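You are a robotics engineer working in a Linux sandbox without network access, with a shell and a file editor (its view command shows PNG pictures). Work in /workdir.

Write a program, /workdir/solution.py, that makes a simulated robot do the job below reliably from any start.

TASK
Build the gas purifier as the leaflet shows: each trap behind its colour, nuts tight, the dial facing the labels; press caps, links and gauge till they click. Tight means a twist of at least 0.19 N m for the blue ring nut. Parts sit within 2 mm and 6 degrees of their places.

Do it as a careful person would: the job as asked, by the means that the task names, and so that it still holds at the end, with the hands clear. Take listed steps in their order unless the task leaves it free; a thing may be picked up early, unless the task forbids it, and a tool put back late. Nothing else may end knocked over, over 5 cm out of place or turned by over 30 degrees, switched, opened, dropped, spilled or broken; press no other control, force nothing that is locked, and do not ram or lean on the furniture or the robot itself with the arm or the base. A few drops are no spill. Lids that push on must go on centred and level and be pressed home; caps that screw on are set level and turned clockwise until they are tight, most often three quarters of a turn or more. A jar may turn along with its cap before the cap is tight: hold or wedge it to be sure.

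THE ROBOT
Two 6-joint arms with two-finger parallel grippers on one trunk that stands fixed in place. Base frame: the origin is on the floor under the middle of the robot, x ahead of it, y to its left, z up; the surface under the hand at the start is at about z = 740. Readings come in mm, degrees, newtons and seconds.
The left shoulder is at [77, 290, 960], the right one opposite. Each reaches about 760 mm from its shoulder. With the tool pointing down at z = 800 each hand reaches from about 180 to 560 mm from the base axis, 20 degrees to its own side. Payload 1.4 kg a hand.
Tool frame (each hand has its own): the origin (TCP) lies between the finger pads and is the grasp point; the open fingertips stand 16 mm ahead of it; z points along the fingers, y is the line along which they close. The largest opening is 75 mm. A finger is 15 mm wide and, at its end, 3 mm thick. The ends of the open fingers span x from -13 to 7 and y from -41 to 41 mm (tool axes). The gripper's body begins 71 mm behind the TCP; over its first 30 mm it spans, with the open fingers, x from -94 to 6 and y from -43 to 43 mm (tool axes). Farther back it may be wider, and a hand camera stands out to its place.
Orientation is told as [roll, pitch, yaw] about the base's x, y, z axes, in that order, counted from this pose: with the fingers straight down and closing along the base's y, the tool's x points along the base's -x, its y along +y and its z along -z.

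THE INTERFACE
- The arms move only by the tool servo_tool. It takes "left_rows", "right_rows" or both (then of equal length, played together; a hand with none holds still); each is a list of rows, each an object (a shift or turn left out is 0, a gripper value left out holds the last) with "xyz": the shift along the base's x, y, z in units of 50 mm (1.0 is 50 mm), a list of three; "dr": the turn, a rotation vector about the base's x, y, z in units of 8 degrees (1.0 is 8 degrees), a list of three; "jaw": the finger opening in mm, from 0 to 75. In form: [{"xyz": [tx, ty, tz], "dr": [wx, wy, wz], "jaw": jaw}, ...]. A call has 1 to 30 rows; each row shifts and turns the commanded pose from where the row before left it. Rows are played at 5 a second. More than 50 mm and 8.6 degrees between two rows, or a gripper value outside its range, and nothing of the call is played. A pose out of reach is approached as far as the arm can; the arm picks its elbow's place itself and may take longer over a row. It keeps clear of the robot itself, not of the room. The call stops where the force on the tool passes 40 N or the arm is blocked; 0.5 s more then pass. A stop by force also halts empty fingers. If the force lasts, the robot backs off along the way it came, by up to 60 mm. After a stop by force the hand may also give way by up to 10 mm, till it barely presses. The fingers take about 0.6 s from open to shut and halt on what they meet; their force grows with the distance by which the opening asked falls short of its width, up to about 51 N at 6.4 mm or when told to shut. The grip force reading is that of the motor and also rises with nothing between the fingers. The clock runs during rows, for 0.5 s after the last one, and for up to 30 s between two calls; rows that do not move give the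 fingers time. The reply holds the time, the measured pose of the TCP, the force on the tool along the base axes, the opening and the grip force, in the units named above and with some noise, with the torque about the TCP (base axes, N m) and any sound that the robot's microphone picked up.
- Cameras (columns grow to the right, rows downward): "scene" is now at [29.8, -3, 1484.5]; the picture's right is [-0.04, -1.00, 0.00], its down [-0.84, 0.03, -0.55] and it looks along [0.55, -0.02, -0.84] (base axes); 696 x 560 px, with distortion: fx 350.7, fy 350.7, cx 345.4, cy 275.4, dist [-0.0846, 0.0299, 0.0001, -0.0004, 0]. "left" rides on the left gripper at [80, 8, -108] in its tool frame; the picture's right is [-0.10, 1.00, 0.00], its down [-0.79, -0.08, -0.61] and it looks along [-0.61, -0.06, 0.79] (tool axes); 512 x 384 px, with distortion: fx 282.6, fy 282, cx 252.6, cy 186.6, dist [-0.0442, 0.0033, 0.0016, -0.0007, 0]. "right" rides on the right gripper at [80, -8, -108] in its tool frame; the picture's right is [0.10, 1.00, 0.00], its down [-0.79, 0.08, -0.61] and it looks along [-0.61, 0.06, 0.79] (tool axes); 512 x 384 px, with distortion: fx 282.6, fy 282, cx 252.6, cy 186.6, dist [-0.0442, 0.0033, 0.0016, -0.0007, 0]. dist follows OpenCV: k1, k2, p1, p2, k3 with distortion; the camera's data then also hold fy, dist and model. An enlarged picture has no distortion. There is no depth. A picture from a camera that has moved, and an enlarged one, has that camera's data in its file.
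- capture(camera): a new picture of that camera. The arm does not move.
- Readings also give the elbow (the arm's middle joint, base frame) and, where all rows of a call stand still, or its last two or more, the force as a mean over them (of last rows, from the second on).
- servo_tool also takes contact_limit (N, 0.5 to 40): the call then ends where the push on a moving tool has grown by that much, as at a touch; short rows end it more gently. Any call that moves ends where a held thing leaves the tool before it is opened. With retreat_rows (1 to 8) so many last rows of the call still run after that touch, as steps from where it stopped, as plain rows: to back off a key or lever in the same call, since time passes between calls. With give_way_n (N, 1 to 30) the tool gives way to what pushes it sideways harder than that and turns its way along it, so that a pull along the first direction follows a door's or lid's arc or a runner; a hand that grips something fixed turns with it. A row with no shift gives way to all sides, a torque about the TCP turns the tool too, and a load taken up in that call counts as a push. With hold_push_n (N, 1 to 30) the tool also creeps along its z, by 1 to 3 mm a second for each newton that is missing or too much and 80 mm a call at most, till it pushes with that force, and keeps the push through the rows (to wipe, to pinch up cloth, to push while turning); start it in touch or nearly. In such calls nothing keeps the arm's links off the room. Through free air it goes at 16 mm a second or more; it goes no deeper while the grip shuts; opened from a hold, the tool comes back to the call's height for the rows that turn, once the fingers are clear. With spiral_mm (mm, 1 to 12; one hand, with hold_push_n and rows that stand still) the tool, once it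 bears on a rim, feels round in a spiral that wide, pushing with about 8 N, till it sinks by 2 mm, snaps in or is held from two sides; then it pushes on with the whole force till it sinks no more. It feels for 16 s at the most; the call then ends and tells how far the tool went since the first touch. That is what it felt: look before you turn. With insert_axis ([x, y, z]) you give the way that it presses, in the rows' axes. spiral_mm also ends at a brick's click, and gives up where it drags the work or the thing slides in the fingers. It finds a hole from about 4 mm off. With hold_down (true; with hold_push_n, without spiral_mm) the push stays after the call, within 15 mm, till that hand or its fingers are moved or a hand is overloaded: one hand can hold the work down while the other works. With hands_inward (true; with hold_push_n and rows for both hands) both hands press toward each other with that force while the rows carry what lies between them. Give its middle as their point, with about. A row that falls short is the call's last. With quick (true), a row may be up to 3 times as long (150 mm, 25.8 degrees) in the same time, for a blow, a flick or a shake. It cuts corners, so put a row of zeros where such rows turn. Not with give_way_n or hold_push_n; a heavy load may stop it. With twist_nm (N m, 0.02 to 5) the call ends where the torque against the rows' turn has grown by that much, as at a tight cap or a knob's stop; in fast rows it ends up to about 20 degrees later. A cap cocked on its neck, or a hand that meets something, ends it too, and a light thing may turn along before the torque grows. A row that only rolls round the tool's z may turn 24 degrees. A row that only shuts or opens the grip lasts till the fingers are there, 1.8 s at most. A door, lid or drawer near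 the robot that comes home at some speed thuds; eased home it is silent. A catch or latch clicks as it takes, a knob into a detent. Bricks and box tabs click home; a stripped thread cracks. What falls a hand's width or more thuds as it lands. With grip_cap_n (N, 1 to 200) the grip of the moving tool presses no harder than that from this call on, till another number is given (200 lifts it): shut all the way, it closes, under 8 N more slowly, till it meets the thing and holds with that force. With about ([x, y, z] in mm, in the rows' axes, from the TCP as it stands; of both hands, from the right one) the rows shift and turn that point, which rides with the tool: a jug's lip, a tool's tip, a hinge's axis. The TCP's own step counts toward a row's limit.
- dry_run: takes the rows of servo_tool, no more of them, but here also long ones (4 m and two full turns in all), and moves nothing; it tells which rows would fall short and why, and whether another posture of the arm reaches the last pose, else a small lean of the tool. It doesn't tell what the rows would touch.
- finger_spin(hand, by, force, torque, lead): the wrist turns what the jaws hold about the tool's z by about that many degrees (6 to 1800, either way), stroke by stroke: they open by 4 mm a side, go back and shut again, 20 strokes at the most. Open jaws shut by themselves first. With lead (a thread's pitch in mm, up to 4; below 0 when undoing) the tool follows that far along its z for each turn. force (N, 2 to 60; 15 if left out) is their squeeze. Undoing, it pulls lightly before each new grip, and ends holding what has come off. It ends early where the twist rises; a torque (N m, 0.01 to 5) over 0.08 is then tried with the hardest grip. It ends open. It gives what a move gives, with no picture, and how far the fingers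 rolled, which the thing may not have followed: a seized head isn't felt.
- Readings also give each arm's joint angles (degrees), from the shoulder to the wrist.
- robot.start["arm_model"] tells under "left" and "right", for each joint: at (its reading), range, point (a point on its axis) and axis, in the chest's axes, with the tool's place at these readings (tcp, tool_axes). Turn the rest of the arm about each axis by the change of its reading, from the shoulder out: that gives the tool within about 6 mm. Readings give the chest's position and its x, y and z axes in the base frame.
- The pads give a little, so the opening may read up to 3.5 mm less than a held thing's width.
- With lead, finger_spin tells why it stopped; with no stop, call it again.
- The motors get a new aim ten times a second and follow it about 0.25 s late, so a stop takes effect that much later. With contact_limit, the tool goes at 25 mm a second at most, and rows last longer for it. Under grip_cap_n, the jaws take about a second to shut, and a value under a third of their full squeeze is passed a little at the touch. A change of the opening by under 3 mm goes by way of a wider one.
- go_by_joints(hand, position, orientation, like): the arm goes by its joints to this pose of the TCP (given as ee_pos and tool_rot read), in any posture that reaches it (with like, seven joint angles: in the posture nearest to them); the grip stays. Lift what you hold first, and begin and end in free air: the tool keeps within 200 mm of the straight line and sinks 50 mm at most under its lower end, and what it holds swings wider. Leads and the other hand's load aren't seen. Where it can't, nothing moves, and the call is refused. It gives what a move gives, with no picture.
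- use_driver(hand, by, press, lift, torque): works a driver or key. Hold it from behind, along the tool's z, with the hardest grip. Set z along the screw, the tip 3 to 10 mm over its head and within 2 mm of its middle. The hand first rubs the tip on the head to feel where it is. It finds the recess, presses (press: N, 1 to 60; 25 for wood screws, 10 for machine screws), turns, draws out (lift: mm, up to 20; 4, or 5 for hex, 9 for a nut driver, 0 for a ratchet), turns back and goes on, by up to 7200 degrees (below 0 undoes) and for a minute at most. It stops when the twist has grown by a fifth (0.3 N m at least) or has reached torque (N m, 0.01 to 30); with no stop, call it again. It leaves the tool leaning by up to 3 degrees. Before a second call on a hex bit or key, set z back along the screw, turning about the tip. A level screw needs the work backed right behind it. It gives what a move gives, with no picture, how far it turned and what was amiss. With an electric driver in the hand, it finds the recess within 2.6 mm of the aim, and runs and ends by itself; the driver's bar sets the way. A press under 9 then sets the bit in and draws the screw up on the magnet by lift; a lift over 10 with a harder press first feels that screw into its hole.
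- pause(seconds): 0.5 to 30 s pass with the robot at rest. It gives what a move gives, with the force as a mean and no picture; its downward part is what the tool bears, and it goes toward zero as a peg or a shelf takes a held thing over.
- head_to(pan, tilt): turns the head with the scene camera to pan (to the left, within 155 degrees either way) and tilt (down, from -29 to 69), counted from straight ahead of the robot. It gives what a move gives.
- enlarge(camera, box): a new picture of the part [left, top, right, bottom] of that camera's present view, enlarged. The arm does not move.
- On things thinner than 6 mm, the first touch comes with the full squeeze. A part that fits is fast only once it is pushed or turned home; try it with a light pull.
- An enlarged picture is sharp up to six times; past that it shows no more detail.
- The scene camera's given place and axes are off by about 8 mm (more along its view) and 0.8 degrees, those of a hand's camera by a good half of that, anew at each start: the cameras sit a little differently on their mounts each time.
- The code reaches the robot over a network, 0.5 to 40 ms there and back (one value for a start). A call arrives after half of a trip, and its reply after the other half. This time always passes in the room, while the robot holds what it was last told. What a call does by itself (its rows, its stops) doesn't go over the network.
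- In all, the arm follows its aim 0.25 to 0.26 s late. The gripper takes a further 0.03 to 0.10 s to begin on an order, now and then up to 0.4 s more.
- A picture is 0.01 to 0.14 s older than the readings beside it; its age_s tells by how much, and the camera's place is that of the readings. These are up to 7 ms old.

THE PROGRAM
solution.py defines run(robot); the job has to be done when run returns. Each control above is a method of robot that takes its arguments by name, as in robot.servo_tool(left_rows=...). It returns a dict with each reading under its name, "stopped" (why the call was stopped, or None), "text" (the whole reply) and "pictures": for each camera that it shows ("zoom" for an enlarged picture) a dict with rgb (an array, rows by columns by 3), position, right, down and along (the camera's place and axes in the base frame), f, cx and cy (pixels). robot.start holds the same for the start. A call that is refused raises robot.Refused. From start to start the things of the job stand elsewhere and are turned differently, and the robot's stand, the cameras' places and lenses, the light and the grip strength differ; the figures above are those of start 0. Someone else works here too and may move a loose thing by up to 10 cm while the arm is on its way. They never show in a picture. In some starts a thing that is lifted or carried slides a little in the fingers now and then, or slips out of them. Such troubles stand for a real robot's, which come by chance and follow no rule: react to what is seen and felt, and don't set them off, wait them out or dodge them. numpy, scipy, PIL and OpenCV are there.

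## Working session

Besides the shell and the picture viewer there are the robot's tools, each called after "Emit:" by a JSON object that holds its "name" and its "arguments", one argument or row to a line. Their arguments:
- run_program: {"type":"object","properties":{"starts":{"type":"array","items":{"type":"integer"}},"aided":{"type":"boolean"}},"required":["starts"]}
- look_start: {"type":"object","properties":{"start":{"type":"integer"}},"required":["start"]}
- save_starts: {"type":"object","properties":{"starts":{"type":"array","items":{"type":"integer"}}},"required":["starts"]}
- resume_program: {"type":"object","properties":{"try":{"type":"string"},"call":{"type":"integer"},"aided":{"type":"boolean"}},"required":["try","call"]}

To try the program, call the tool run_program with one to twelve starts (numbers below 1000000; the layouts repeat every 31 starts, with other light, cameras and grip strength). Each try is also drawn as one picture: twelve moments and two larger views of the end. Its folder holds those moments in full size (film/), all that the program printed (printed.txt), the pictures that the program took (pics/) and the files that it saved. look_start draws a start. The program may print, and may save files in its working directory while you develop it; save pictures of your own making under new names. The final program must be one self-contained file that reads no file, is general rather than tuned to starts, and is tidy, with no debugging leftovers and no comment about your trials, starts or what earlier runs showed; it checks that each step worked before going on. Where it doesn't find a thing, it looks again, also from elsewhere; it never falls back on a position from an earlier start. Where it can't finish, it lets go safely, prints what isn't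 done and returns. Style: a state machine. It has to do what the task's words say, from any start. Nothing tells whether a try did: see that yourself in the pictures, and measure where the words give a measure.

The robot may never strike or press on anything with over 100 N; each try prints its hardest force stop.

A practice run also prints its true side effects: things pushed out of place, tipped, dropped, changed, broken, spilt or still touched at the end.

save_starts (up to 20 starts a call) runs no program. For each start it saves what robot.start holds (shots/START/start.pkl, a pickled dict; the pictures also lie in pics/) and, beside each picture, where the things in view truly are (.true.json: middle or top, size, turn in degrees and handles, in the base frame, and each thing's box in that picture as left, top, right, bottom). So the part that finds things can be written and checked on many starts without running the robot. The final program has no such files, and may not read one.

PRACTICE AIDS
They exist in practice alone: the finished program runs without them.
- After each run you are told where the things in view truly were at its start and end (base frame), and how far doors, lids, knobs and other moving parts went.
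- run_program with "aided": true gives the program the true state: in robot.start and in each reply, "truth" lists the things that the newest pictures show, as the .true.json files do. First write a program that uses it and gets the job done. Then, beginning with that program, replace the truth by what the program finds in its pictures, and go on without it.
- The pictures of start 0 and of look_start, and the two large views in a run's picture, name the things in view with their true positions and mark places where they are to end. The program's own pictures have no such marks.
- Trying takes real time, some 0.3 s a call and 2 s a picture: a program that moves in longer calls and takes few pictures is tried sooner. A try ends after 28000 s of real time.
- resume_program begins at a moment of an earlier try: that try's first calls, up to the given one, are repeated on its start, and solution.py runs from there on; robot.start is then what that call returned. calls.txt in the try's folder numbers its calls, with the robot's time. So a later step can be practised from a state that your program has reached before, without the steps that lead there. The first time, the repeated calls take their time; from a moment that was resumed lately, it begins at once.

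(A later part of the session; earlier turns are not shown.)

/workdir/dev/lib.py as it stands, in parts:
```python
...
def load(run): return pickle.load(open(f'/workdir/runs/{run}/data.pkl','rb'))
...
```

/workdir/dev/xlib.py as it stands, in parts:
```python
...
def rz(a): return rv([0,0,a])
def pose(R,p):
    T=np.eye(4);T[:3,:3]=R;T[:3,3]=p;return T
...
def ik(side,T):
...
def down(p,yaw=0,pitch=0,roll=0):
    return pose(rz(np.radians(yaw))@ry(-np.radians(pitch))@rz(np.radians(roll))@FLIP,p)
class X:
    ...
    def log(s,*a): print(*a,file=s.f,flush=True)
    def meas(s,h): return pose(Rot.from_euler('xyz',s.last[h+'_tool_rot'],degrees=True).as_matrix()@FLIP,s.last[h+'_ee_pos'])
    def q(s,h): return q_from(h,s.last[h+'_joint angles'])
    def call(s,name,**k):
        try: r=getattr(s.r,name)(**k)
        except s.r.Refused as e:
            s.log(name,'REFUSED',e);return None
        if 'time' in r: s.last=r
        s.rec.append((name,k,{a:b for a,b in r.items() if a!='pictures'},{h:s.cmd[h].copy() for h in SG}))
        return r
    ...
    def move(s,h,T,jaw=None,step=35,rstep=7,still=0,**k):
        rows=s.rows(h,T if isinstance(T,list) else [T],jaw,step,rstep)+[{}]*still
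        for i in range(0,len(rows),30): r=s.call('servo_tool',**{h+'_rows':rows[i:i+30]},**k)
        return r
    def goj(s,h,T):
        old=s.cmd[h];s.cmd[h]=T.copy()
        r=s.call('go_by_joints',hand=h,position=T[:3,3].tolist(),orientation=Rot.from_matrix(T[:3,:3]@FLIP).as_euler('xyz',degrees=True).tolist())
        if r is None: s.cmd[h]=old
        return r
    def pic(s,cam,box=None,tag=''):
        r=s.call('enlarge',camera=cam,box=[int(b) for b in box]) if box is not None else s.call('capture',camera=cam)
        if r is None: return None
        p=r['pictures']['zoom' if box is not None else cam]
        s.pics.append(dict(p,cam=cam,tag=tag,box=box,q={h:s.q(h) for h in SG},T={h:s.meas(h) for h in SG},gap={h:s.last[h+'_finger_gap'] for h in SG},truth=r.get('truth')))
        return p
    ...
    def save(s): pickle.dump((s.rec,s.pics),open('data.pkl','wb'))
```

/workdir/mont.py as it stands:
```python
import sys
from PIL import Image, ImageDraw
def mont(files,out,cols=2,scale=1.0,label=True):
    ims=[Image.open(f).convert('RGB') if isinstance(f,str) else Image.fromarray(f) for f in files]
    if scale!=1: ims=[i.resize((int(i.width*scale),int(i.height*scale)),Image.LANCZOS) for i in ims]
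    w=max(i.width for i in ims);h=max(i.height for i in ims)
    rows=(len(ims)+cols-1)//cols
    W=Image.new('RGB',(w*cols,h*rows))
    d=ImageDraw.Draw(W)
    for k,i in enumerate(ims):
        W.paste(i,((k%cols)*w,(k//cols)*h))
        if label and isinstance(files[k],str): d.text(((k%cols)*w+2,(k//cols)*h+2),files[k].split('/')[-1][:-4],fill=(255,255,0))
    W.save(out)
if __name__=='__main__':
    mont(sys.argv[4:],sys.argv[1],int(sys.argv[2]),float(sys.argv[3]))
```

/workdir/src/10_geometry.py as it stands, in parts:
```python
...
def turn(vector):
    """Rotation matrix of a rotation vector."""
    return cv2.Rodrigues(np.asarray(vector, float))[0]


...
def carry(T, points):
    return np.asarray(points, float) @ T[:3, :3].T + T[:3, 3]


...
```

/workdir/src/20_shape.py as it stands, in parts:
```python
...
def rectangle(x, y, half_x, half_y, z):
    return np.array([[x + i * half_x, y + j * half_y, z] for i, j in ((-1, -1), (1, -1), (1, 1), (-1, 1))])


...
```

```bash
cd /workdir && cut -c1-900 runs/008_start9/log.txt; python3 mont.py pics/a.png 3 0.7 runs/008_start9/pics/00[1-5]_zoom.png
```

```text
above t 4.6 p [303.9 351.4 789.8] cmd-p [-3.9 -1.4 -4.8] dq [-0.01  0.84  0.48 -0.45 -0.26  0.09] F [-0.2, 0.1, 0.8] M [-0.03, 0.02, -0.03] gap 0.1 37.3 None
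press t 5.7 p [303.2 350.7 784.9] cmd-p [-3.2 -0.7 -3.9] dq [ 0.09  0.58  0.51 -0.55 -0.21  0.09] F [0.4, -0.5, -0.3] M [0.02, 0.03, 0.0] gap 0.1 37.2 None
press t 6.8 p [302.6 351.1 780.7] cmd-p [-2.6 -1.1 -3.7] dq [-0.02  0.64  0.35 -0.45 -0.21  0.08] F [0.3, -0.4, 0.8] M [0.0, 0.04, 0.01] gap 0.1 37.0 None
press t 7.9 p [303.3 351.  776.7] cmd-p [-3.3 -1.  -3.7] dq [ 0.04  0.55  0.51 -0.51 -0.21  0.04] F [0.4, 0.6, 0.9] M [-0.02, -0.01, 0.0] gap 0.1 37.1 None
press t 9.0 p [303.2 350.6 772.6] cmd-p [-3.2 -0.6 -3.6] dq [ 0.11  0.57  0.45 -0.48 -0.21  0.11] F [0.3, -0.4, -0.5] M [-0.01, 0.01, 0.02] gap 0.1 36.8 None
press t 10.1 p [303.7 350.7 768.6] cmd-p [-3.7 -0.7 -3.6] dq [ 0.11  0.51  0.56 -0.53 -0.21  0.11] F [0.8, -0.5, 0.1] M [0.0, 0.0, 0.03] gap 0.1 37.0 None
press t 11.3 p [302.8 350.2 764.7] cmd-p [-2.8 -0.2 -3.7] dq [ 0.19  0.61  0.4  -0.57 -0.23  0.19] F [0.4, 0.0, 0.3] M [0.01, 0.0, 0.0] gap 0.1 36.8 None
press t 12.4 p [302.7 350.1 760.4] cmd-p [-2.7 -0.1 -3.4] dq [ 0.23  0.51  0.45 -0.62 -0.24  0.13] F [-0.3, 0.4, -0.4] M [-0.02, -0.01, 0.01] gap 0.1 37.6 None
press t 13.5 p [303.2 350.8 756.8] cmd-p [-3.2 -0.8 -3.8] dq [ 0.08  0.59  0.51 -0.65 -0.23  0.08] F [0.1, -0.1, 0.8] M [0.01, -0.01, 0.0] gap 0.1 37.1 None
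press t 14.6 p [303.3 350.7 755. ] cmd-p [-3.3 -0.7 -6. ] dq [ 0.1   1.09  0.48 -1.03 -0.21  0.1 ] F [-0.3, 0.5, 3.9] M [-0.02, -0.03, -0.03] gap 0.1 37.2 None
press t 15.7 p [303.4 350.6 754.6] cmd-p [-3.4 -0.6 -9.6] dq [ 0.12  1.8   0.59 -1.85 -0.21  0.12] F [0.1, -0.4, 8.4] M [-0.01, -0.08, 0.0] gap 0.1 37.6 None
press t 16.8 p [303.5 350.8 754.2] cmd-p [ -3.5  -0.8 -13.2] dq [ 0.08  2.51  0.71 -2.67 -0.21  0.08] F [0.2, -1.4, 12.3] M [0.01, -0.09, 0.01] gap 0.1 36.6 None
press t 17.9 p [303.5 350.7 753.9] cmd-p [ -3.5  -0.7 -16.9] dq [ 0.1   3.27  0.77 -3.49 -0.21  0.1 ] F [0.2, 0.2, 15.7] M [0.01, -0.05, -0.03] gap 0.1 36.7 None
press t 19.0 p [303.3 351.  753.5] cmd-p [ -3.3  -1.  -20.5] dq [ 0.06  3.89  0.98 -4.52 -0.24  0.06] F [-0.3, -0.4, 18.5] M [-0.05, -0.11, -0.02] gap 0.1 37.9 None
press t 20.1 p [303.4 351.  753.1] cmd-p [ -3.4  -1.  -24.1] dq [ 0.08  4.48  1.25 -5.58 -0.28  0.08] F [-1.2, 0.3, 23.0] M [0.0, -0.13, -0.03] gap 0.1 37.3 None
up t 21.3 p [303.5 351.  753.6] cmd-p [ -3.5  -1.  -18.6] dq [ 0.08  3.31  1.22 -4.38 -0.28  0.08] F [-1.6, -0.7, 19.6] M [0.01, -0.14, 0.04] gap 0.1 37.4 None
up t 22.4 p [303.9 351.  754.1] cmd-p [ -3.9  -1.  -13.1] dq [ 0.1   2.13  1.23 -3.21 -0.28  0.1 ] F [0.1, -0.9, 13.6] M [0.0, -0.07, -0.03] gap 0.1 36.9 None
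up t 23.5 p [303.8 351.4 754.6] cmd-p [-3.8 -1.4 -7.6] dq [ 0.    1.02  1.1  -1.97 -0.28  0.1 ] F [1.6, -0.7, 9.0] M [-0.03, -0.02, 0.01] gap 0.1 37.1 None
up t 24.6 p [303.7 351.3 755.4] cmd-p [-3.7 -1.3 -2.4] dq [ 0.02  0.    0.93 -0.78 -0.28  0.12] F [1.2, -0.2, 4.2] M [0.01, 0.0, 0.01] gap 0.1 37.5 None
up t 25.7 p [300.6 350.2 756.4] cmd-p [-0.6 -0.2  2.6] dq [ 0.12 -0.8   0.34  0.2  -0.25  0.12] F [1.1, -0.4, 0.0] M [-0.03, -0.04, -0.02] gap 0.1 37.3 None
up t 26.8 p [299.  350.5 762. ] cmd-p [ 1.  -0.5  3. ] dq [ 0.02 -0.8   0.13  0.21 -0.28  0.12] F [0.2, -0.7, -0.1] M [0.01, 0.01, -0.01] gap 0.1 37.5 None
goj t 27.6 p [296.  349.4 795.6] cmd-p [4.  0.6 4.4] dq [ 0.14 -0.85 -0.38  0.26 -0.27  0.14] F [-0.3, -0.5, -1.0] M [0.01, -0.03, 0.0] gap 0.1 36.9 None
contact t 30.9 p [303.2 350.5 755.5] cmd-p [ -3.2  -0.5 -35.5] dq [ 0.14  7.11  0.98 -7.65 -0.23  0.14] F [0.9, -0.9, 0.9] M [0.02, 0.0, 0.02] gap 0.1 36.8 stopped in row 14 (left hand): the force on the tool changed by as much as was asked; the commanded pose now lies on the row's line, as far along as the tool got
time: 30.9
left_ee_pos: [303.2, 350.5, 755.5]
left_tool_rot: [0.3, -0.4, 0.0]
left_ft_force: [0.9, -0.9, 0.9]
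left_moment: [0.02, 0.0, 0.02]
left_finger_gap: 0.1
left_gripper_force: 36.8
left_joint angles: [-9.8, 26.2, 0.0, 130.3, 23.0, 90.3, -9.9]
left_elbow: [196.2, 320.8, 1197.8]
right_ee_pos: [199.7, -560.2, 960.2]
right_tool_rot: [-0.5, -0.4, -49.6]
right_ft_force: [-0.4, -0.2, -0.1]
right_moment: [-0.01, 0.01, 0.02]
right_finger_gap: 75.0
right_gripper_force: 0.1
right_joint angles: [-60.0, 14.1, 0.0, 93.1, 72.2, 90.5, -10.4]
right_elbow: [103.6, -374.3, 1216.9]
left joints allow a turn about the tool's z of: [110.0, -130.0]
chest position: [-0.0, -0.0, 960.1]
chest axes: [[1.0, 0.0, 0.0], [0.0, 1.0, 0.0], [0.0, 0.0, 1.0]]
head pan, tilt: [7.6, 62.0]
stopped in row 14 (left hand): the force on the tool changed by as much as was asked; the commanded pose now lies on the row's line, as far along as the tool got
still t 31.9 p [303.2 350.5 755.5] cmd-p [ -3.2  -0.5 -35.5] dq [ 0.13  7.18  0.88 -7.52 -0.21  0.13] F [-0.8, 1.1, 1.4] M [0.0, 0.01, 0.0] gap 0.1 37.4 None
up30 t 33.0 p [299.4 349.9 780.4] cmd-p [  0.6   0.1 -60.4] dq [  0.14  11.75   1.88 -13.89  -0.25   0.14] F [0.0, 0.5, -1.3] M [0.02, 0.01, -0.02] gap 0.1 36.9 None
goj t 33.7 p [297.8 349.7 786.9] cmd-p [2.2 0.3 3.1] dq [ 0.14 -0.46 -0.4   0.51 -0.27  0.14] F [-0.6, 0.5, -0.1] M [-0.01, -0.02, -0.02] gap 0.1 37.2 None
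holdpush t 37.2 p [303.8 350.5 754.3] cmd-p [-3.8 -0.5 35.7] dq [ 0.19 -6.43 -1.72  9.   -0.26  0.09] F [-0.1, -0.6, 10.6] M [-0.03, -0.06, -0.01] gap 0.1 37.3 None
time: 37.2
left_ee_pos: [303.8, 350.5, 754.3]
left_tool_rot: [0.4, -0.8, -0.1]
left_ft_force: [-0.1, -0.6, 10.6]
left_mean force: [-0.23, 0.11, 4.45]
left_moment: [-0.03, -0.06, -0.01]
left_finger_gap: 0.1
left_gripper_force: 37.3
left_joint angles: [-9.8, 26.3, 0.0, 130.5, 22.4, 90.3, -9.9]
left_elbow: [193.6, 324.3, 1196.8]
right_ee_pos: [199.7, -560.1, 960.2]
right_tool_rot: [-0.5, -0.4, -49.6]
right_ft_force: [-0.2, 0.9, 0.6]
right_mean force: [-0.02, 0.03, -0.01]
right_moment: [0.0, -0.04, 0.03]
right_finger_gap: 75.0
right_gripper_force: 0.1
right_joint angles: [-60.0, 14.1, 0.0, 93.1, 72.2, 90.5, -10.4]
right_elbow: [103.6, -374.3, 1216.9]
left joints allow a turn about the tool's z of: [110.0, -130.0]
chest position: [-0.1, -0.1, 960.1]
chest axes: [[1.0, 0.0, 0.0001], [0.0, 1.0, 0.0001], [-0.0001, -0.0001, 1.0]]
head pan, tilt: [7.6, 62.0]
still t 38.1 p [303.8 350.5 754.3] cmd-p [-3.8 -0.5 35.7] dq [ 0.19 -6.43 -1.72  9.   -0.26  0.09] F [0.3, -0.5, 11.0] M [-0.01, -0.05, 0.02] gap 0.1 37.2 None
up30 t 39.2 p [296.7 349.2 769.6] cmd-p [ 3.3  0.8 20.4] dq [ 0.24 -3.61 -1.37  4.32 -0.32  0.14] F [-0.3, 0.1, -1.3] M [0.02, -0.02, 0.0] gap 0.1 37.3 None
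goj t 40.1 p [298.3 349.6 895.8] cmd-p [1.7 0.4 4.2] dq [ 0.19 -0.28 -0.77  0.69 -0.27  0.09] F [-0.9, 0.1, 0.1] M [-0.01, -0.02, 0.01] gap 0.1 36.9 None
contact t 47.7 p [416.7  25.4 779.5] cmd-p [ -1.89   3.66 -19.5 ] dq [ 0.06  2.    0.9  -1.93  0.55 -0.14] F [0.0, 0.3, 0.2] M [-0.02, 0.01, 0.02] gap 74.7 0.1 stopped in row 13 (left hand): the force on the tool changed by as much as was asked; the commanded pose now lies on the row's line, as far along as the tool got
grip t 49.4 p [416.5  22.2 780.2] cmd-p [ 0.2  3.2 -0.7] dq [0.07 0.04 0.06 0.27 0.71 0.18] F [-2.4, 1.4, 0.1] M [-0.59, -0.23, -0.02] gap 42.9 50.8 None
drag t 50.9 p [415.9  21.7 780.7] cmd-p [-9.2  7.7 -1.2] dq [ 0.17 -0.41  1.35  1.31 -0.08  0.04] F [4.1, -3.6, -0.8] M [0.4, 0.14, 0.01] gap 42.9 51.4 None
[{'name': 'purifier plate', 'centre': [413.0, 55.0, 763.0], 'size': [300.0, 136.0, 46.0], 'yaw': -176.0, 'tilt': 0, 'foot_top_z': [740.0, 786.0]}]
drag t 52.4 p [414.9  21.9 781.2] cmd-p [-18.2  11.5  -1.7] dq [ 0.23 -0.38  1.67  3.05 -0.94 -0.  ] F [4.6, -3.4, -1.0] M [0.63, 0.15, -0.04] gap 42.9 51.0 None
[{'name': 'purifier plate', 'centre': [413.0, 55.0, 763.0], 'size': [300.0, 136.0, 46.0], 'yaw': -176.0, 'tilt': 0, 'foot_top_z': [740.0, 786.0]}]
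drag t 53.9 p [414.4  22.3 782.2] cmd-p [-27.7  15.1  -2.7] dq [ 0.15 -0.26  1.85  4.94 -1.67  0.08] F [5.8, -6.1, 0.1] M [0.89, 0.13, -0.02] gap 42.9 51.2 None
[{'name': 'purifier plate', 'centre': [413.0, 56.0, 763.0], 'size': [300.0, 136.0, 46.0], 'yaw': -176.0, 'tilt': 0, 'foot_top_z': [740.0, 787.0]}]
drag t 55.5 p [413.3  22.1 783.4] cmd-p [-36.6  19.3  -3.9] dq [ 0.06 -0.45  2.56  6.25 -2.05  0.02] F [6.7, -7.3, -1.5] M [0.8, 0.05, -0.04] gap 42.9 51.1 None
[{'name': 'purifier plate', 'centre': [413.0, 56.0, 764.0], 'size': [300.0, 136.0, 46.0], 'yaw': -176.0, 'tilt': 1, 'foot_top_z': [740.0, 788.0]}]
drag t 57.0 p [411.5  21.7 785.9] cmd-p [-44.8  23.7  -6.4] dq [-0.07 -0.15  2.6   8.05 -2.22  0.07] F [7.6, -6.9, -1.7] M [0.74, 0.02, -0.08] gap 42.9 51.1 None
[{'name': 'purifier plate', 'centre': [413.0, 56.0, 765.0], 'size': [300.0, 136.0, 46.0], 'yaw': -176.0, 'tilt': 2, 'foot_top_z': [740.0, 791.0]}]
drag t 58.5 p [406.6  24.3 785.4] cmd-p [-49.9  25.1  -5.9] dq [-0.07 -0.1   2.4   9.46 -2.83 -0.61] F [7.8, -5.5, -3.0] M [0.66, -0.14, -0.18] gap 43.1 51.3 None
[{'name': 'purifier plate', 'centre': [409.0, 59.0, 765.0], 'size': [300.0, 136.0, 46.0], 'yaw': -178.0, 'tilt': 2, 'foot_top_z': [740.0, 790.0]}]
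drag t 60.0 p [398.2  28.9 784.1] cmd-p [-51.5  24.5  -4.6] dq [ 0.02 -0.33  2.56  9.6  -3.53 -1.35] F [7.0, -6.1, -2.0] M [0.72, -0.17, -0.25] gap 43.1 50.9 None
[{'name': 'purifier plate', 'centre': [402.0, 64.0, 764.0], 'size': [300.0, 136.0, 46.0], 'yaw': -179.0, 'tilt': 1, 'foot_top_z': [740.0, 788.0]}]
drag t 61.5 p [389.8  33.7 783.6] cmd-p [-53.1  23.7  -4.1] dq [-0.12 -0.35  2.49  9.89 -3.72 -2.02] F [7.3, -6.5, -3.8] M [0.63, -0.16, -0.36] gap 43.0 51.0 None
[{'name': 'purifier plate', 'centre': [394.0, 69.0, 764.0], 'size': [300.0, 136.0, 46.0], 'yaw': -179.0, 'tilt': 1, 'foot_top_z': [740.0, 788.0]}]Traceback (most recent call last):
  File "/workdir/mont.py", line 15, in <module>
    mont(sys.argv[4:],sys.argv[1],int(sys.argv[2]),float(sys.argv[3]))
    ~~~~^^^^^^^^^^^^^^^^^^^^^^^^^^^^^^^^^^^^^^^^^^^^^^^^^^^^^^^^^^^^^^
  File "/workdir/mont.py", line 4, in mont
    ims=[Image.open(f).convert('RGB') if isinstance(f,str) else Image.fromarray(f) for f in files]
         ~~~~~~~~~~^^^
    fp = builtins.open(filename, "rb")
FileNotFoundError: [Errno 2] No such file or directory: 'runs/008_start9/pics/00[1-5]_zoom.png'
```

View /workdir/pics/a.png

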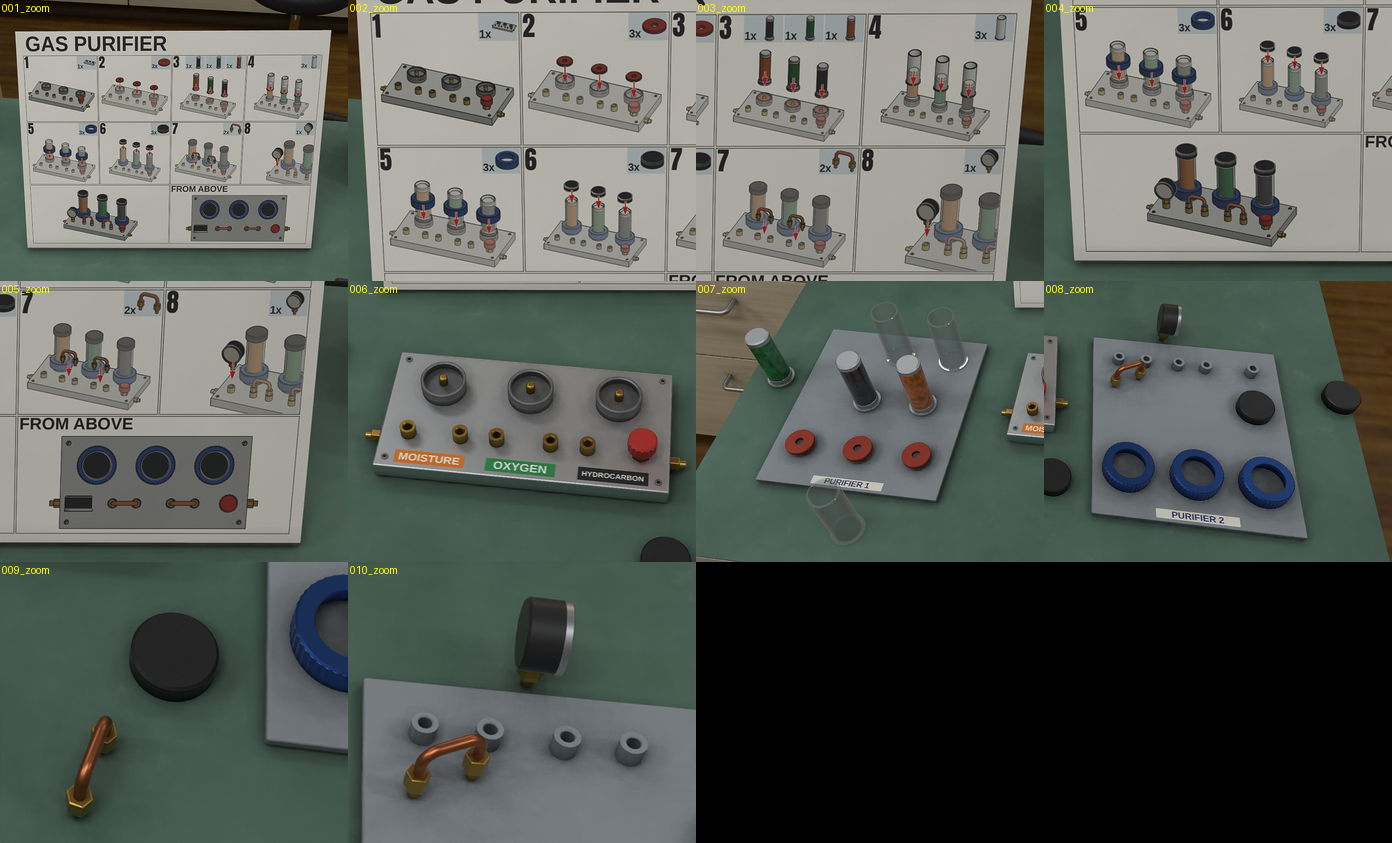

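```bash
cd /workdir
cat > dev/e4.py <<'EOF'

np.set_printoptions(precision=2,suppress=True,linewidth=200)
def run(robot):
    x=X(robot);h='left'
    def st(tag,r=None):
        T=x.meas(h);L=x.last
        x.log(tag,'p',T[:3,3],'dq',np.degrees(ik(h,x.cmd[h])-ik(h,T)),'F',L[h+'_ft_force'],'M',L[h+'_moment'],'gap',L[h+'_finger_gap'],(L['stopped'] or '')[:30],[(t['centre'],t['yaw'],t['tilt'],t['foot_top_z']) for t in L['truth'] if 'plate' in t['name']])
    tr=robot.start['truth'];P=np.array(tr[0]['centre']);Tp=pose(rz(np.radians(tr[0]['yaw'])),[P[0],P[1],740])
    x.goj('right',down([200,-560,960],-50))
    x.move(h,down([316,214,980],0),jaw=62);x.move(h,down([316,214,860],0),still=2);st('above');x.pic(h,[0,0,512,384],'a')
    x.move(h,down([316,214,790],0),still=2);x.pic(h,[0,0,512,384],'a')
    x.move(h,down([316,214,740],0),step=4,contact_limit=3);st('palm');x.pic(h,[0,0,512,384],'a')
    x.cmd[h][2,3]=x.meas(h)[2,3]
    x.move(h,down([316,214,810],0),still=2);x.move(h,x.cmd[h],jaw=0,still=3);st('grip sleeve');x.move(h,down([316,214,940],0),still=2);x.pic(h,[0,0,512,384],'held sleeve');st('held')
    x.move(h,[down([270,380,940],0),down([270,380,808],0)],still=2);st('set');x.move(h,x.cmd[h],jaw=75,still=3);x.move(h,down([270,380,940],0))
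    s=(Tp@[0,26,0,1])[:3]+[0,-7,0]
    x.move(h,down([s[0],s[1],940],-60),jaw=75,still=2)
    x.move(h,down([s[0],s[1],810],-60),still=2);x.pic(h,[0,0,512,384],'a')
    x.move(h,down([s[0],s[1],760],-60),step=4,contact_limit=3);st('contact');x.cmd[h][2,3]=x.meas(h)[2,3]
    x.move(h,pose(x.cmd[h][:3,:3],x.cmd[h][:3,3]+[0,0,4]));x.move(h,x.cmd[h],jaw=0,still=3);st('grip')
    for k in range(8):
        x.move(h,pose(x.cmd[h][:3,:3],x.cmd[h][:3,3]+[0,0,7]),step=5,still=2);st('lift')
    for k in range(3):
        x.move(h,pose(x.cmd[h][:3,:3],x.cmd[h][:3,3]+[0,0,-7]),step=5,still=2);st('lower')
    for k in range(6):
        x.move(h,pose(rz(np.radians(10))@x.cmd[h][:3,:3],x.cmd[h][:3,3]+[-13,4,0]),step=5,rstep=3,still=2);st('drag')
    x.move(h,x.meas(h),step=5,still=2);x.move(h,x.meas(h),step=5,still=2);st('down')
    x.call('servo_tool',left_rows=[{'jaw':75},{},{},{},{'xyz':[0,0,.9]},{'xyz':[0,0,.9]},{'xyz':[0,0,.9]}]);x.pic(h,[0,0,512,384],'a');st('end')
    x.save();x.call('head_to',pan=150,tilt=0)
EOF
cat dev/xlib.py dev/e4.py > solution.py
```

```text
(no output)
```

Emit:
{"name": "run_program", "arguments": {
  "starts": [9],
  "aided": true
}}

```text
start 9: the program ran to its end; ended at 61 s after 43 calls; force stops 0; side effects: none; picture: runs/009_start9/film.png
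truly, at the start (base frame, mm): purifier plate middle [413.0, 55.0, 763.0], turned -176.0 degrees; seal disc middle [403.0, 431.0, 757.0], turned -90.0 degrees; orange moisture trap middle [483.0, 279.0, 793.0], turned -90.0 degrees; clear guard sleeve middle [352.0, 511.0, 785.0], turned -5.0 degrees; seal disc middle [403.0, 355.0, 757.0], turned -90.0 degrees; green oxygen trap middle [464.0, 456.0, 793.0], turned -141.0 degrees; clear guard sleeve middle [609.0, 157.0, 785.0], turned 85.0 degrees; seal disc middle [403.0, 279.0, 757.0], turned -90.0 degrees; black hydrocarbon trap middle [483.0, 355.0, 793.0], turned -90.0 degrees; clear guard sleeve middle [318.0, 221.0, 785.0], turned -161.0 degrees; blue ring nut middle [407.0, -179.0, 757.0], turned -90.0 degrees; sleeve cap middle [645.0, -274.0, 747.0], turned 135.0 degrees; blue ring nut middle [407.0, -255.0, 757.0], turned -90.0 degrees; sleeve cap middle [299.0, -208.0, 747.0], turned -115.0 degrees; blue ring nut middle [407.0, -331.0, 757.0], turned -90.0 degrees; sleeve cap middle [530.0, -404.0, 747.0], turned -38.0 degrees
truly, at the end (base frame, mm): purifier plate middle [412.0, 55.0, 763.0], turned -176.0 degrees; seal disc middle [403.0, 431.0, 757.0], turned -90.0 degrees; orange moisture trap middle [483.0, 279.0, 793.0], turned -90.0 degrees; clear guard sleeve middle [352.0, 511.0, 785.0], turned -5.0 degrees; seal disc middle [403.0, 355.0, 757.0], turned -90.0 degrees; green oxygen trap middle [464.0, 456.0, 793.0], turned -141.0 degrees; clear guard sleeve middle [609.0, 157.0, 785.0], turned 85.0 degrees; seal disc middle [403.0, 279.0, 757.0], turned -90.0 degrees; black hydrocarbon trap middle [483.0, 355.0, 793.0], turned -90.0 degrees; clear guard sleeve middle [280.0, 375.0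, 785.0], turned -161.0 degrees; blue ring nut middle [407.0, -179.0, 757.0], turned -90.0 degrees; sleeve cap middle [645.0, -274.0, 747.0], turned 135.0 degrees; blue ring nut middle [407.0, -331.0, 757.0], turned -90.0 degrees; sleeve cap middle [530.0, -404.0, 747.0], turned -38.0 degrees; copper link middle [371.0, -82.0, 760.0], turned -164.0 degrees; copper link middle [628.0, -164.0, 760.0], turned -115.0 degrees
```

```bash
cd /workdir && cut -c1-300 runs/009_start9/log.txt; ls runs/009_start9/pics | head -20; cd dev; python3 -c "
from lib import *
r,p=load('009_start9');mont([q['rgb'] for q in p],'/workdir/pics/a.png',3,.8)
for run in ('007_start1','007_start4'):
  r,p=load(run);F=np.array([a[2]['left_ft_force']+a[2]['left_moment'] for a in r if a[0]=='servo_tool' and 'left_rows' in a[1]]);print(F.mean(0),F.std(0))
"
```

```text
above p [319.6 214.8 864. ] dq [-0.42  0.46  0.56 -0.23  0.2  -0.43] F [-0.2, 0.2, 0.7] M [-0.03, 0.02, -0.03] gap 62.1  [([413.0, 55.0, 763.0], -176.0, 0, [740.0, 786.0])]
palm p [319.8 213.1 766.6] dq [-0.14  4.6   1.23 -5.24  0.25 -0.34] F [-0.1, 0.6, 1.3] M [0.02, 0.01, -0.01] gap 62.1 stopped in row 10 (left hand): [([413.0, 55.0, 763.0], -176.0, 0, [740.0, 786.0])]
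grip sleeve p [315.9 213.8 806.2] dq [-0.08 -0.75 -0.06  0.58  0.27 -0.28] F [0.8, 0.1, 0.3] M [0.0, -0.03, 0.01] gap 34.9  [([413.0, 55.0, 763.0], -176.0, 0, [740.0, 786.0])]
held p [316.7 215.1 932.7] dq [-0.31 -0.7  -0.93  1.27  0.2  -0.51] F [-0.1, 0.4, -1.0] M [-0.01, -0.01, -0.01] gap 34.9  [([413.0, 55.0, 763.0], -176.0, 0, [740.0, 786.0])]
set p [276.  379.9 811.6] dq [0.39 0.65 0.51 0.08 0.07 0.19] F [0.1, -0.3, 0.1] M [-0.01, -0.02, -0.02] gap 34.9  [([413.0, 55.0, 763.0], -176.0, 0, [740.0, 786.0])]
contact p [412.3  39.1 778.2] dq [-1.98  6.85 -8.65  3.55  0.78  1.93] F [0.4, -0.1, -0.2] M [0.0, -0.03, 0.02] gap 74.7 stopped in row 13 (left hand): [([413.0, 55.0, 763.0], -176.0, 0, [740.0, 786.0])]
grip p [404.7  34.5 779.2] dq [-1.3   4.92 -9.98  6.06  1.79  2.2 ] F [-0.7, -2.1, 0.8] M [0.13, -0.23, 0.09] gap 42.6  [([413.0, 55.0, 763.0], -176.0, 0, [740.0, 786.0])]
lift p [404.6  34.6 780. ] dq [ -1.3    4.47 -10.55   7.09   1.79   2.2 ] F [-0.4, -2.3, -1.6] M [0.14, -0.18, 0.09] gap 42.6  [([413.0, 55.0, 763.0], -176.0, 0, [740.0, 786.0])]
lift p [404.1  35.4 780.3] dq [ -1.31   3.98 -11.21   8.04   1.73   2.18] F [-1.3, -1.0, -3.6] M [0.12, -0.22, 0.05] gap 42.6  [([413.0, 55.0, 763.0], -176.0, 0, [740.0, 786.0])]
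lift p [403.9  35.5 780.8] dq [ -1.34   3.56 -11.91   9.13   1.83   2.15] F [-1.0, -1.2, -6.8] M [0.18, -0.19, 0.05] gap 42.6  [([413.0, 55.0, 763.0], -176.0, 0, [740.0, 786.0])]
lift p [404.   35.7 781.4] dq [ -1.32   3.1  -12.54  10.15   1.7    2.17] F [-1.7, -1.9, -10.3] M [0.29, -0.3, 0.07] gap 42.6  [([413.0, 55.0, 763.0], -176.0, 0, [740.0, 786.0])]
lift p [404.   35.9 782.5] dq [ -1.34   2.72 -13.17  11.07   1.67   2.26] F [-1.7, -1.4, -11.4] M [0.24, -0.29, 0.11] gap 42.6  [([413.0, 56.0, 763.0], -176.0, 0, [740.0, 787.0])]
lift p [403.9  36.8 784.7] dq [ -1.44   2.46 -13.8   11.74   1.7    2.26] F [-2.5, 0.9, -14.5] M [0.05, 0.04, 0.03] gap 42.5  [([413.0, 56.0, 765.0], -176.0, 2, [740.0, 790.0])]
lift p [403.6  38.  788.8] dq [ -1.65   2.04 -13.73  11.45   2.03   2.14] F [-1.7, 0.5, -15.7] M [0.04, 0.2, 0.01] gap 42.5  [([413.0, 57.0, 767.0], -177.0, 4, [739.0, 795.0])]
lift p [402.8  38.7 792.9] dq [ -1.69   1.75 -13.89  11.34   2.16   1.99] F [-1.9, 1.7, -16.3] M [-0.03, 0.39, -0.04] gap 42.4  [([413.0, 57.0, 770.0], -177.0, 7, [739.0, 801.0])]
lower p [402.7  38.4 792.5] dq [ -1.68   1.93 -12.73   9.96   2.25   1.9 ] F [-1.6, 1.1, -13.6] M [0.12, 0.17, 0.05] gap 42.4  [([413.0, 57.0, 770.0], -177.0, 7, [739.0, 801.0])]
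lower p [402.8  38.6 792.4] dq [ -1.71   2.25 -11.76   8.66   2.25   1.88] F [-0.5, -0.7, -12.4] M [0.27, 0.02, 0.02] gap 42.4  [([413.0, 57.0, 770.0], -177.0, 7, [739.0, 801.0])]
lower p [402.8  36.8 788.9] dq [ -1.5    2.57 -11.5    8.58   2.09   2.29] F [-1.9, -1.0, -10.5] M [0.3, -0.08, 0.05] gap 42.4  [([413.0, 56.0, 767.0], -177.0, 4, [739.0, 795.0])]
drag p [401.3  34.4 783.8] dq [ -1.     1.41 -10.21  11.02   1.11  -2.29] F [2.0, -3.2, -11.1] M [0.17, -0.1, -0.6] gap 42.4  [([413.0, 54.0, 763.0], -177.0, 0, [740.0, 786.0])]
drag p [392.4  39.9 817.2] dq [-1.46  4.39 -7.52  6.43  0.34 -0.16] F [-1.3, 1.3, -0.5] M [0.04, -0.02, 0.01] gap 0.0 stopped in row 5 (left hand):  [([412.0, 55.0, 763.0], -176.0, 0, [740.0, 786.0])]
drag p [379.1  43.1 809.5] dq [-1.13  2.53 -6.05  5.94 -0.04 -1.14] F [1.3, -0.7, 1.4] M [-0.01, 0.03, -0.04] gap 0.0  [([412.0, 55.0, 763.0], -176.0, 0, [740.0, 786.0])]
drag p [365.8  46.7 809.9] dq [-0.95  2.39 -5.63  5.72 -0.49 -0.86] F [1.0, -0.8, 0.3] M [0.02, 0.01, 0.0] gap 0.0  [([412.0, 55.0, 763.0], -176.0, 0, [740.0, 786.0])]
drag p [353.8  49.1 810.1] dq [-0.72  1.56 -4.11  4.68 -0.9  -0.74] F [0.4, -0.7, 0.4] M [-0.02, 0.01, -0.04] gap 0.0  [([412.0, 55.0, 763.0], -176.0, 0, [740.0, 786.0])]
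drag p [340.1  54.5 810.3] dq [-0.63  1.57 -4.03  4.43 -1.38 -0.95] F [0.9, 0.6, 0.4] M [0.01, -0.01, -0.01] gap 0.0  [([412.0, 55.0, 763.0], -176.0, 0, [740.0, 786.0])]
down p [346.3  68.9 796.7] dq [-0.64  1.42 -4.05  4.8  -1.28 -0.08] F [0.0, -1.4, -0.1] M [0.03, 0.04, 0.03] gap 0.0  [([412.0, 55.0, 763.0], -176.0, 0, [740.0, 786.0])]
end p [344.5  72.2 927.2] dq [ -0.74  11.52  12.3  -22.23  -1.55  -0.24] F [-0.5, 1.0, -1.2] M [-0.03, -0.02, 0.01] gap 75.1  [([412.0, 55.0, 763.0], -176.0, 0, [740.0, 786.0])]
000_left.json
000_left.png
000_right.json
000_right.png
000_scene.json
000_scene.png
004_zoom.json
004_zoom.png
007_zoom.json
007_zoom.png
009_zoom.json
009_zoom.png
014_zoom.json
014_zoom.png
022_zoom.json
022_zoom.png
052_zoom.json
052_zoom.png
[-0.19  0.1  -0.17 -0.   -0.   -0.  ] [1.02 0.65 0.54 0.02 0.02 0.02]
[-0.03 -0.06 -0.05 -0.   -0.    0.  ] [0.93 0.71 0.6  0.03 0.02 0.03]
```

View /workdir/pics/a.png

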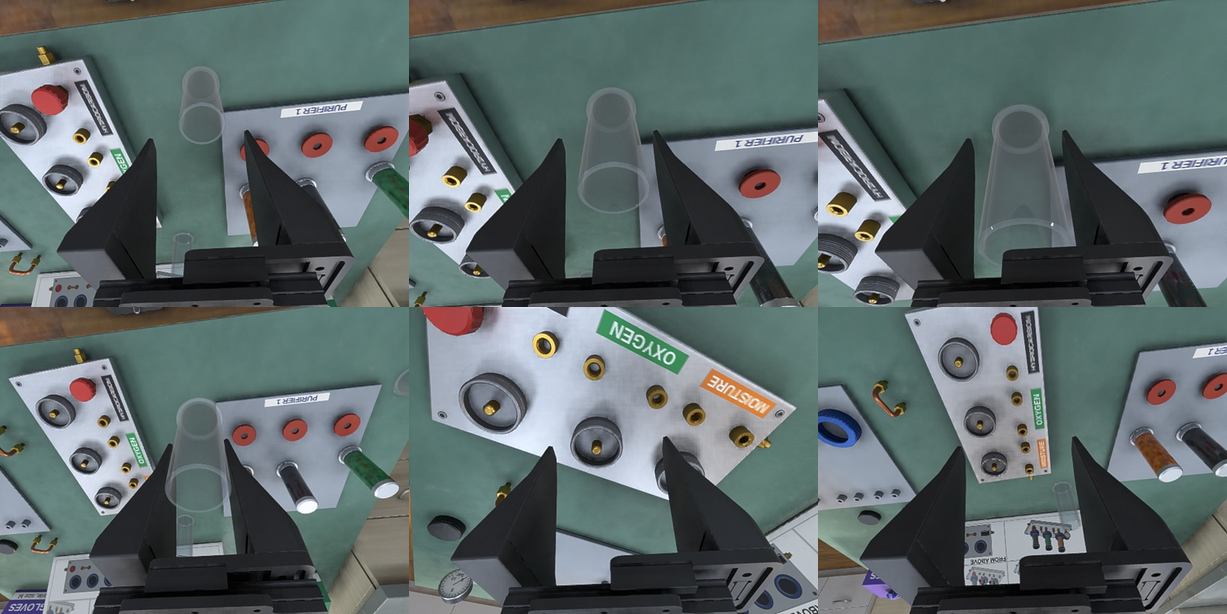

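```bash
cd /workdir && df -h . | tail -1
cat > dev/e5.py <<'EOF'

def run(robot):
    x=X(robot)
    x.goj('left',down([170,560,980],50));x.goj('right',down([170,-560,980],-50))
    x.call('head_to',pan=0,tilt=58);x.pic('scene');x.pic('scene',[0,0,696,560])
    for r in range(3):
        for c in range(4): x.pic('scene',[60+134*c,100+90*r,234+134*c,240+90*r])
    T=list(robot.start['truth'])
    for pan,tilt in ((-60,40),(-85,45),(-30,20)):
        x.call('head_to',pan=pan,tilt=tilt);x.pic('scene')
    for p in x.pics: T+=p['truth'] or []
    U={}
    for t in T: U.setdefault((t['name'],*[round(c) for c in t['centre']]),t)
    json.dump(list(U.values()),open('truth.json','w'))
    x.log([len(p['truth'] or []) for p in x.pics],len(U))
EOF
cat dev/xlib.py dev/e5.py > solution.py
```

```text
/dev/vda        252G  1.8G   80G   3% /
```

Emit:
{"name": "run_program", "arguments": {
  "starts": [0],
  "aided": true
}}

```text
start 0: the program ran to its end; ended at 10 s after 23 calls; force stops 0; side effects: none; picture: runs/010_start0/film.png
truly, at the start (base frame, mm): purifier plate middle [530.0, -13.0, 763.0], turned -90.0 degrees; seal disc middle [453.0, 381.0, 757.0], turned -90.0 degrees; orange moisture trap middle [533.0, 229.0, 793.0], turned -90.0 degrees; clear guard sleeve middle [548.0, 470.0, 785.0], turned -13.0 degrees; seal disc middle [453.0, 305.0, 757.0], turned -90.0 degrees; green oxygen trap middle [533.0, 381.0, 793.0], turned -90.0 degrees; clear guard sleeve middle [354.0, 370.0, 785.0], turned 8.0 degrees; seal disc middle [453.0, 229.0, 757.0], turned -90.0 degrees; black hydrocarbon trap middle [533.0, 305.0, 793.0], turned -90.0 degrees; clear guard sleeve middle [359.0, 58.0, 785.0], turned 18.0 degrees; blue ring nut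 middle [457.0, -229.0, 757.0], turned -90.0 degrees; sleeve cap middle [349.0, -23.0, 747.0], turned -5.0 degrees; blue ring nut middle [457.0, -305.0, 757.0], turned -90.0 degrees; sleeve cap middle [703.0, -288.0, 747.0], turned 160.0 degrees; blue ring nut middle [457.0, -381.0, 757.0], turned -90.0 degrees; sleeve cap middle [417.0, -458.0, 747.0], turned -105.0 degrees
truly, at the end (base frame, mm): purifier plate middle [530.0, -13.0, 763.0], turned -90.0 degrees; seal disc middle [453.0, 381.0, 757.0], turned -90.0 degrees; orange moisture trap middle [533.0, 229.0, 793.0], turned -90.0 degrees; clear guard sleeve middle [548.0, 470.0, 785.0], turned -13.0 degrees; seal disc middle [453.0, 305.0, 757.0], turned -90.0 degrees; green oxygen trap middle [533.0, 381.0, 793.0], turned -90.0 degrees; clear guard sleeve middle [354.0, 370.0, 785.0], turned 8.0 degrees; seal disc middle [453.0, 229.0, 757.0], turned -90.0 degrees; black hydrocarbon trap middle [533.0, 305.0, 793.0], turned -90.0 degrees; clear guard sleeve middle [359.0, 58.0, 785.0], turned 18.0 degrees; blue ring nut middle [457.0, -229.0, 757.0], turned -90.0 degrees; sleeve cap middle [349.0, -23.0, 747.0], turned -5.0 degrees; blue ring nut middle [457.0, -305.0, 757.0], turned -90.0 degrees; sleeve cap middle [703.0, -288.0, 747.0], turned 160.0 degrees; blue ring nut middle [457.0, -381.0, 757.0], turned -90.0 degrees; sleeve cap middle [417.0, -458.0, 747.0], turned -105.0 degrees
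```

```bash
cd /workdir && cat runs/010_start0/log.txt; python3 -c "
import json
for t in json.load(open('runs/010_start0/truth.json'))[16:]: print(t)"; ls runs/010_start0/pics | tr '\n' ' '; cat runs/010_start0/pics/006_zoom.json; python3 mont.py pics/a.png 4 0.42 $(ls runs/010_start0/pics/*zoom.png | tail -12)
```

```text
[16, 16, 16, 16, 16, 16, 16, 16, 16, 16, 16, 16, 16, 16, 16, 16, 16] 16
000_left.json 000_left.png 000_right.json 000_right.png 000_scene.json 000_scene.png 004_scene.json 004_scene.png 005_zoom.json 005_zoom.png 006_zoom.json 006_zoom.png 007_zoom.json 007_zoom.png 008_zoom.json 008_zoom.png 009_zoom.json 009_zoom.png 010_zoom.json 010_zoom.png 011_zoom.json 011_zoom.png 012_zoom.json 012_zoom.png 013_zoom.json 013_zoom.png 014_zoom.json 014_zoom.png 015_zoom.json 015_zoom.png 016_zoom.json 016_zoom.png 017_zoom.json 017_zoom.png 019_scene.json 019_scene.png 021_scene.json 021_scene.png 023_scene.json 023_scene.png {"position": [28.6, -0.1, 1483.2], "right": [-0.0016, -1.0, 0.0], "down": [-0.8471, 0.0014, -0.5315], "along": [0.5315, -0.0009, -0.8471], "f": 1289.2, "cx": 1108.9, "cy": 687.8, "age_s": 0.026}
```

View /workdir/pics/a.png

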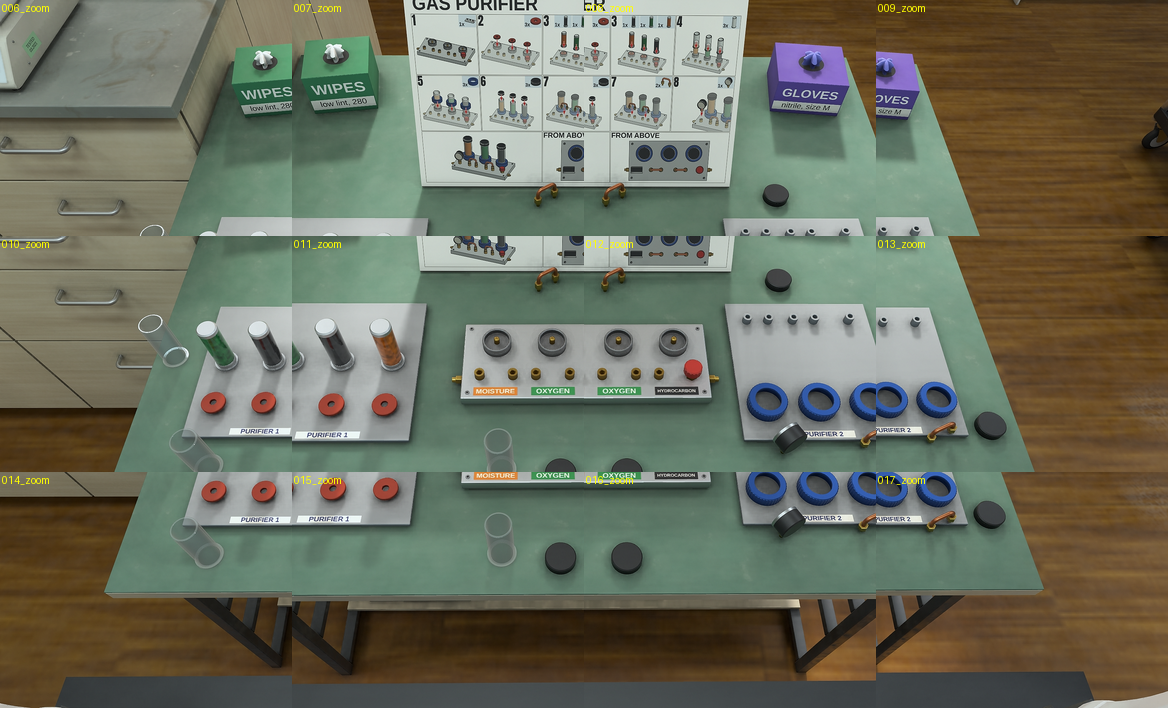

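```bash
cd /workdir/dev && cat > t1.py <<'EOF'
from lib import *
import json
W=np.full((4*235,8*290+0,3),255,np.uint8)
for s in range(31):
    T=json.load(open(f'../shots/{s}/pics/000_scene.true.json'))['things'];im=np.full((235,290,3),255,np.uint8)
    px=lambda p:(int(145-p[1]/4.2),int(240-p[0]/4.2))
    for sg in(1,-1):
        for r in(510,675): cv2.circle(im,px([60,300*sg]),int(r/4.2),(225,225,225),1)
    for t in T:
        c=np.array(t['centre']);n=t['name']
        if 'plate' in n:
            P=pose(turn(EZ*t['yaw']*DEG),c);cv2.polylines(im,[np.array([px(p) for p in carry(P,rectangle(0,0,135,68,0))])],True,(0,0,0))
            for x in(-84,0,84): cv2.circle(im,px(carry(P,[x,26,0])),5,(0,0,0))
        else:
            col=(255,0,0) if 'seal' in n else (0,0,255) if 'nut' in n else (0,0,0) if 'cap' in n else (0,200,200) if 'guard' in n else (0,160,0) if 'trap' in n else (255,0,255)
            cv2.circle(im,px(c),5,col,-1)
            if t['tilt']>4: cv2.putText(im,str(t['tilt']),px(c+[0,-25,0]),0,.4,col)
    cv2.putText(im,str(s),(3,15),0,.6,(0,0,0));im[:,0]=im[0]=0
    W[s//8*235:s//8*235+235,s%8*290:s%8*290+290]=im
cv2.imwrite('../pics/a.png',cv2.resize(W[...,::-1],None,fx=.8,fy=.8,interpolation=cv2.INTER_AREA))
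EOF
python3 t1.py
```

```text
(no output)
```

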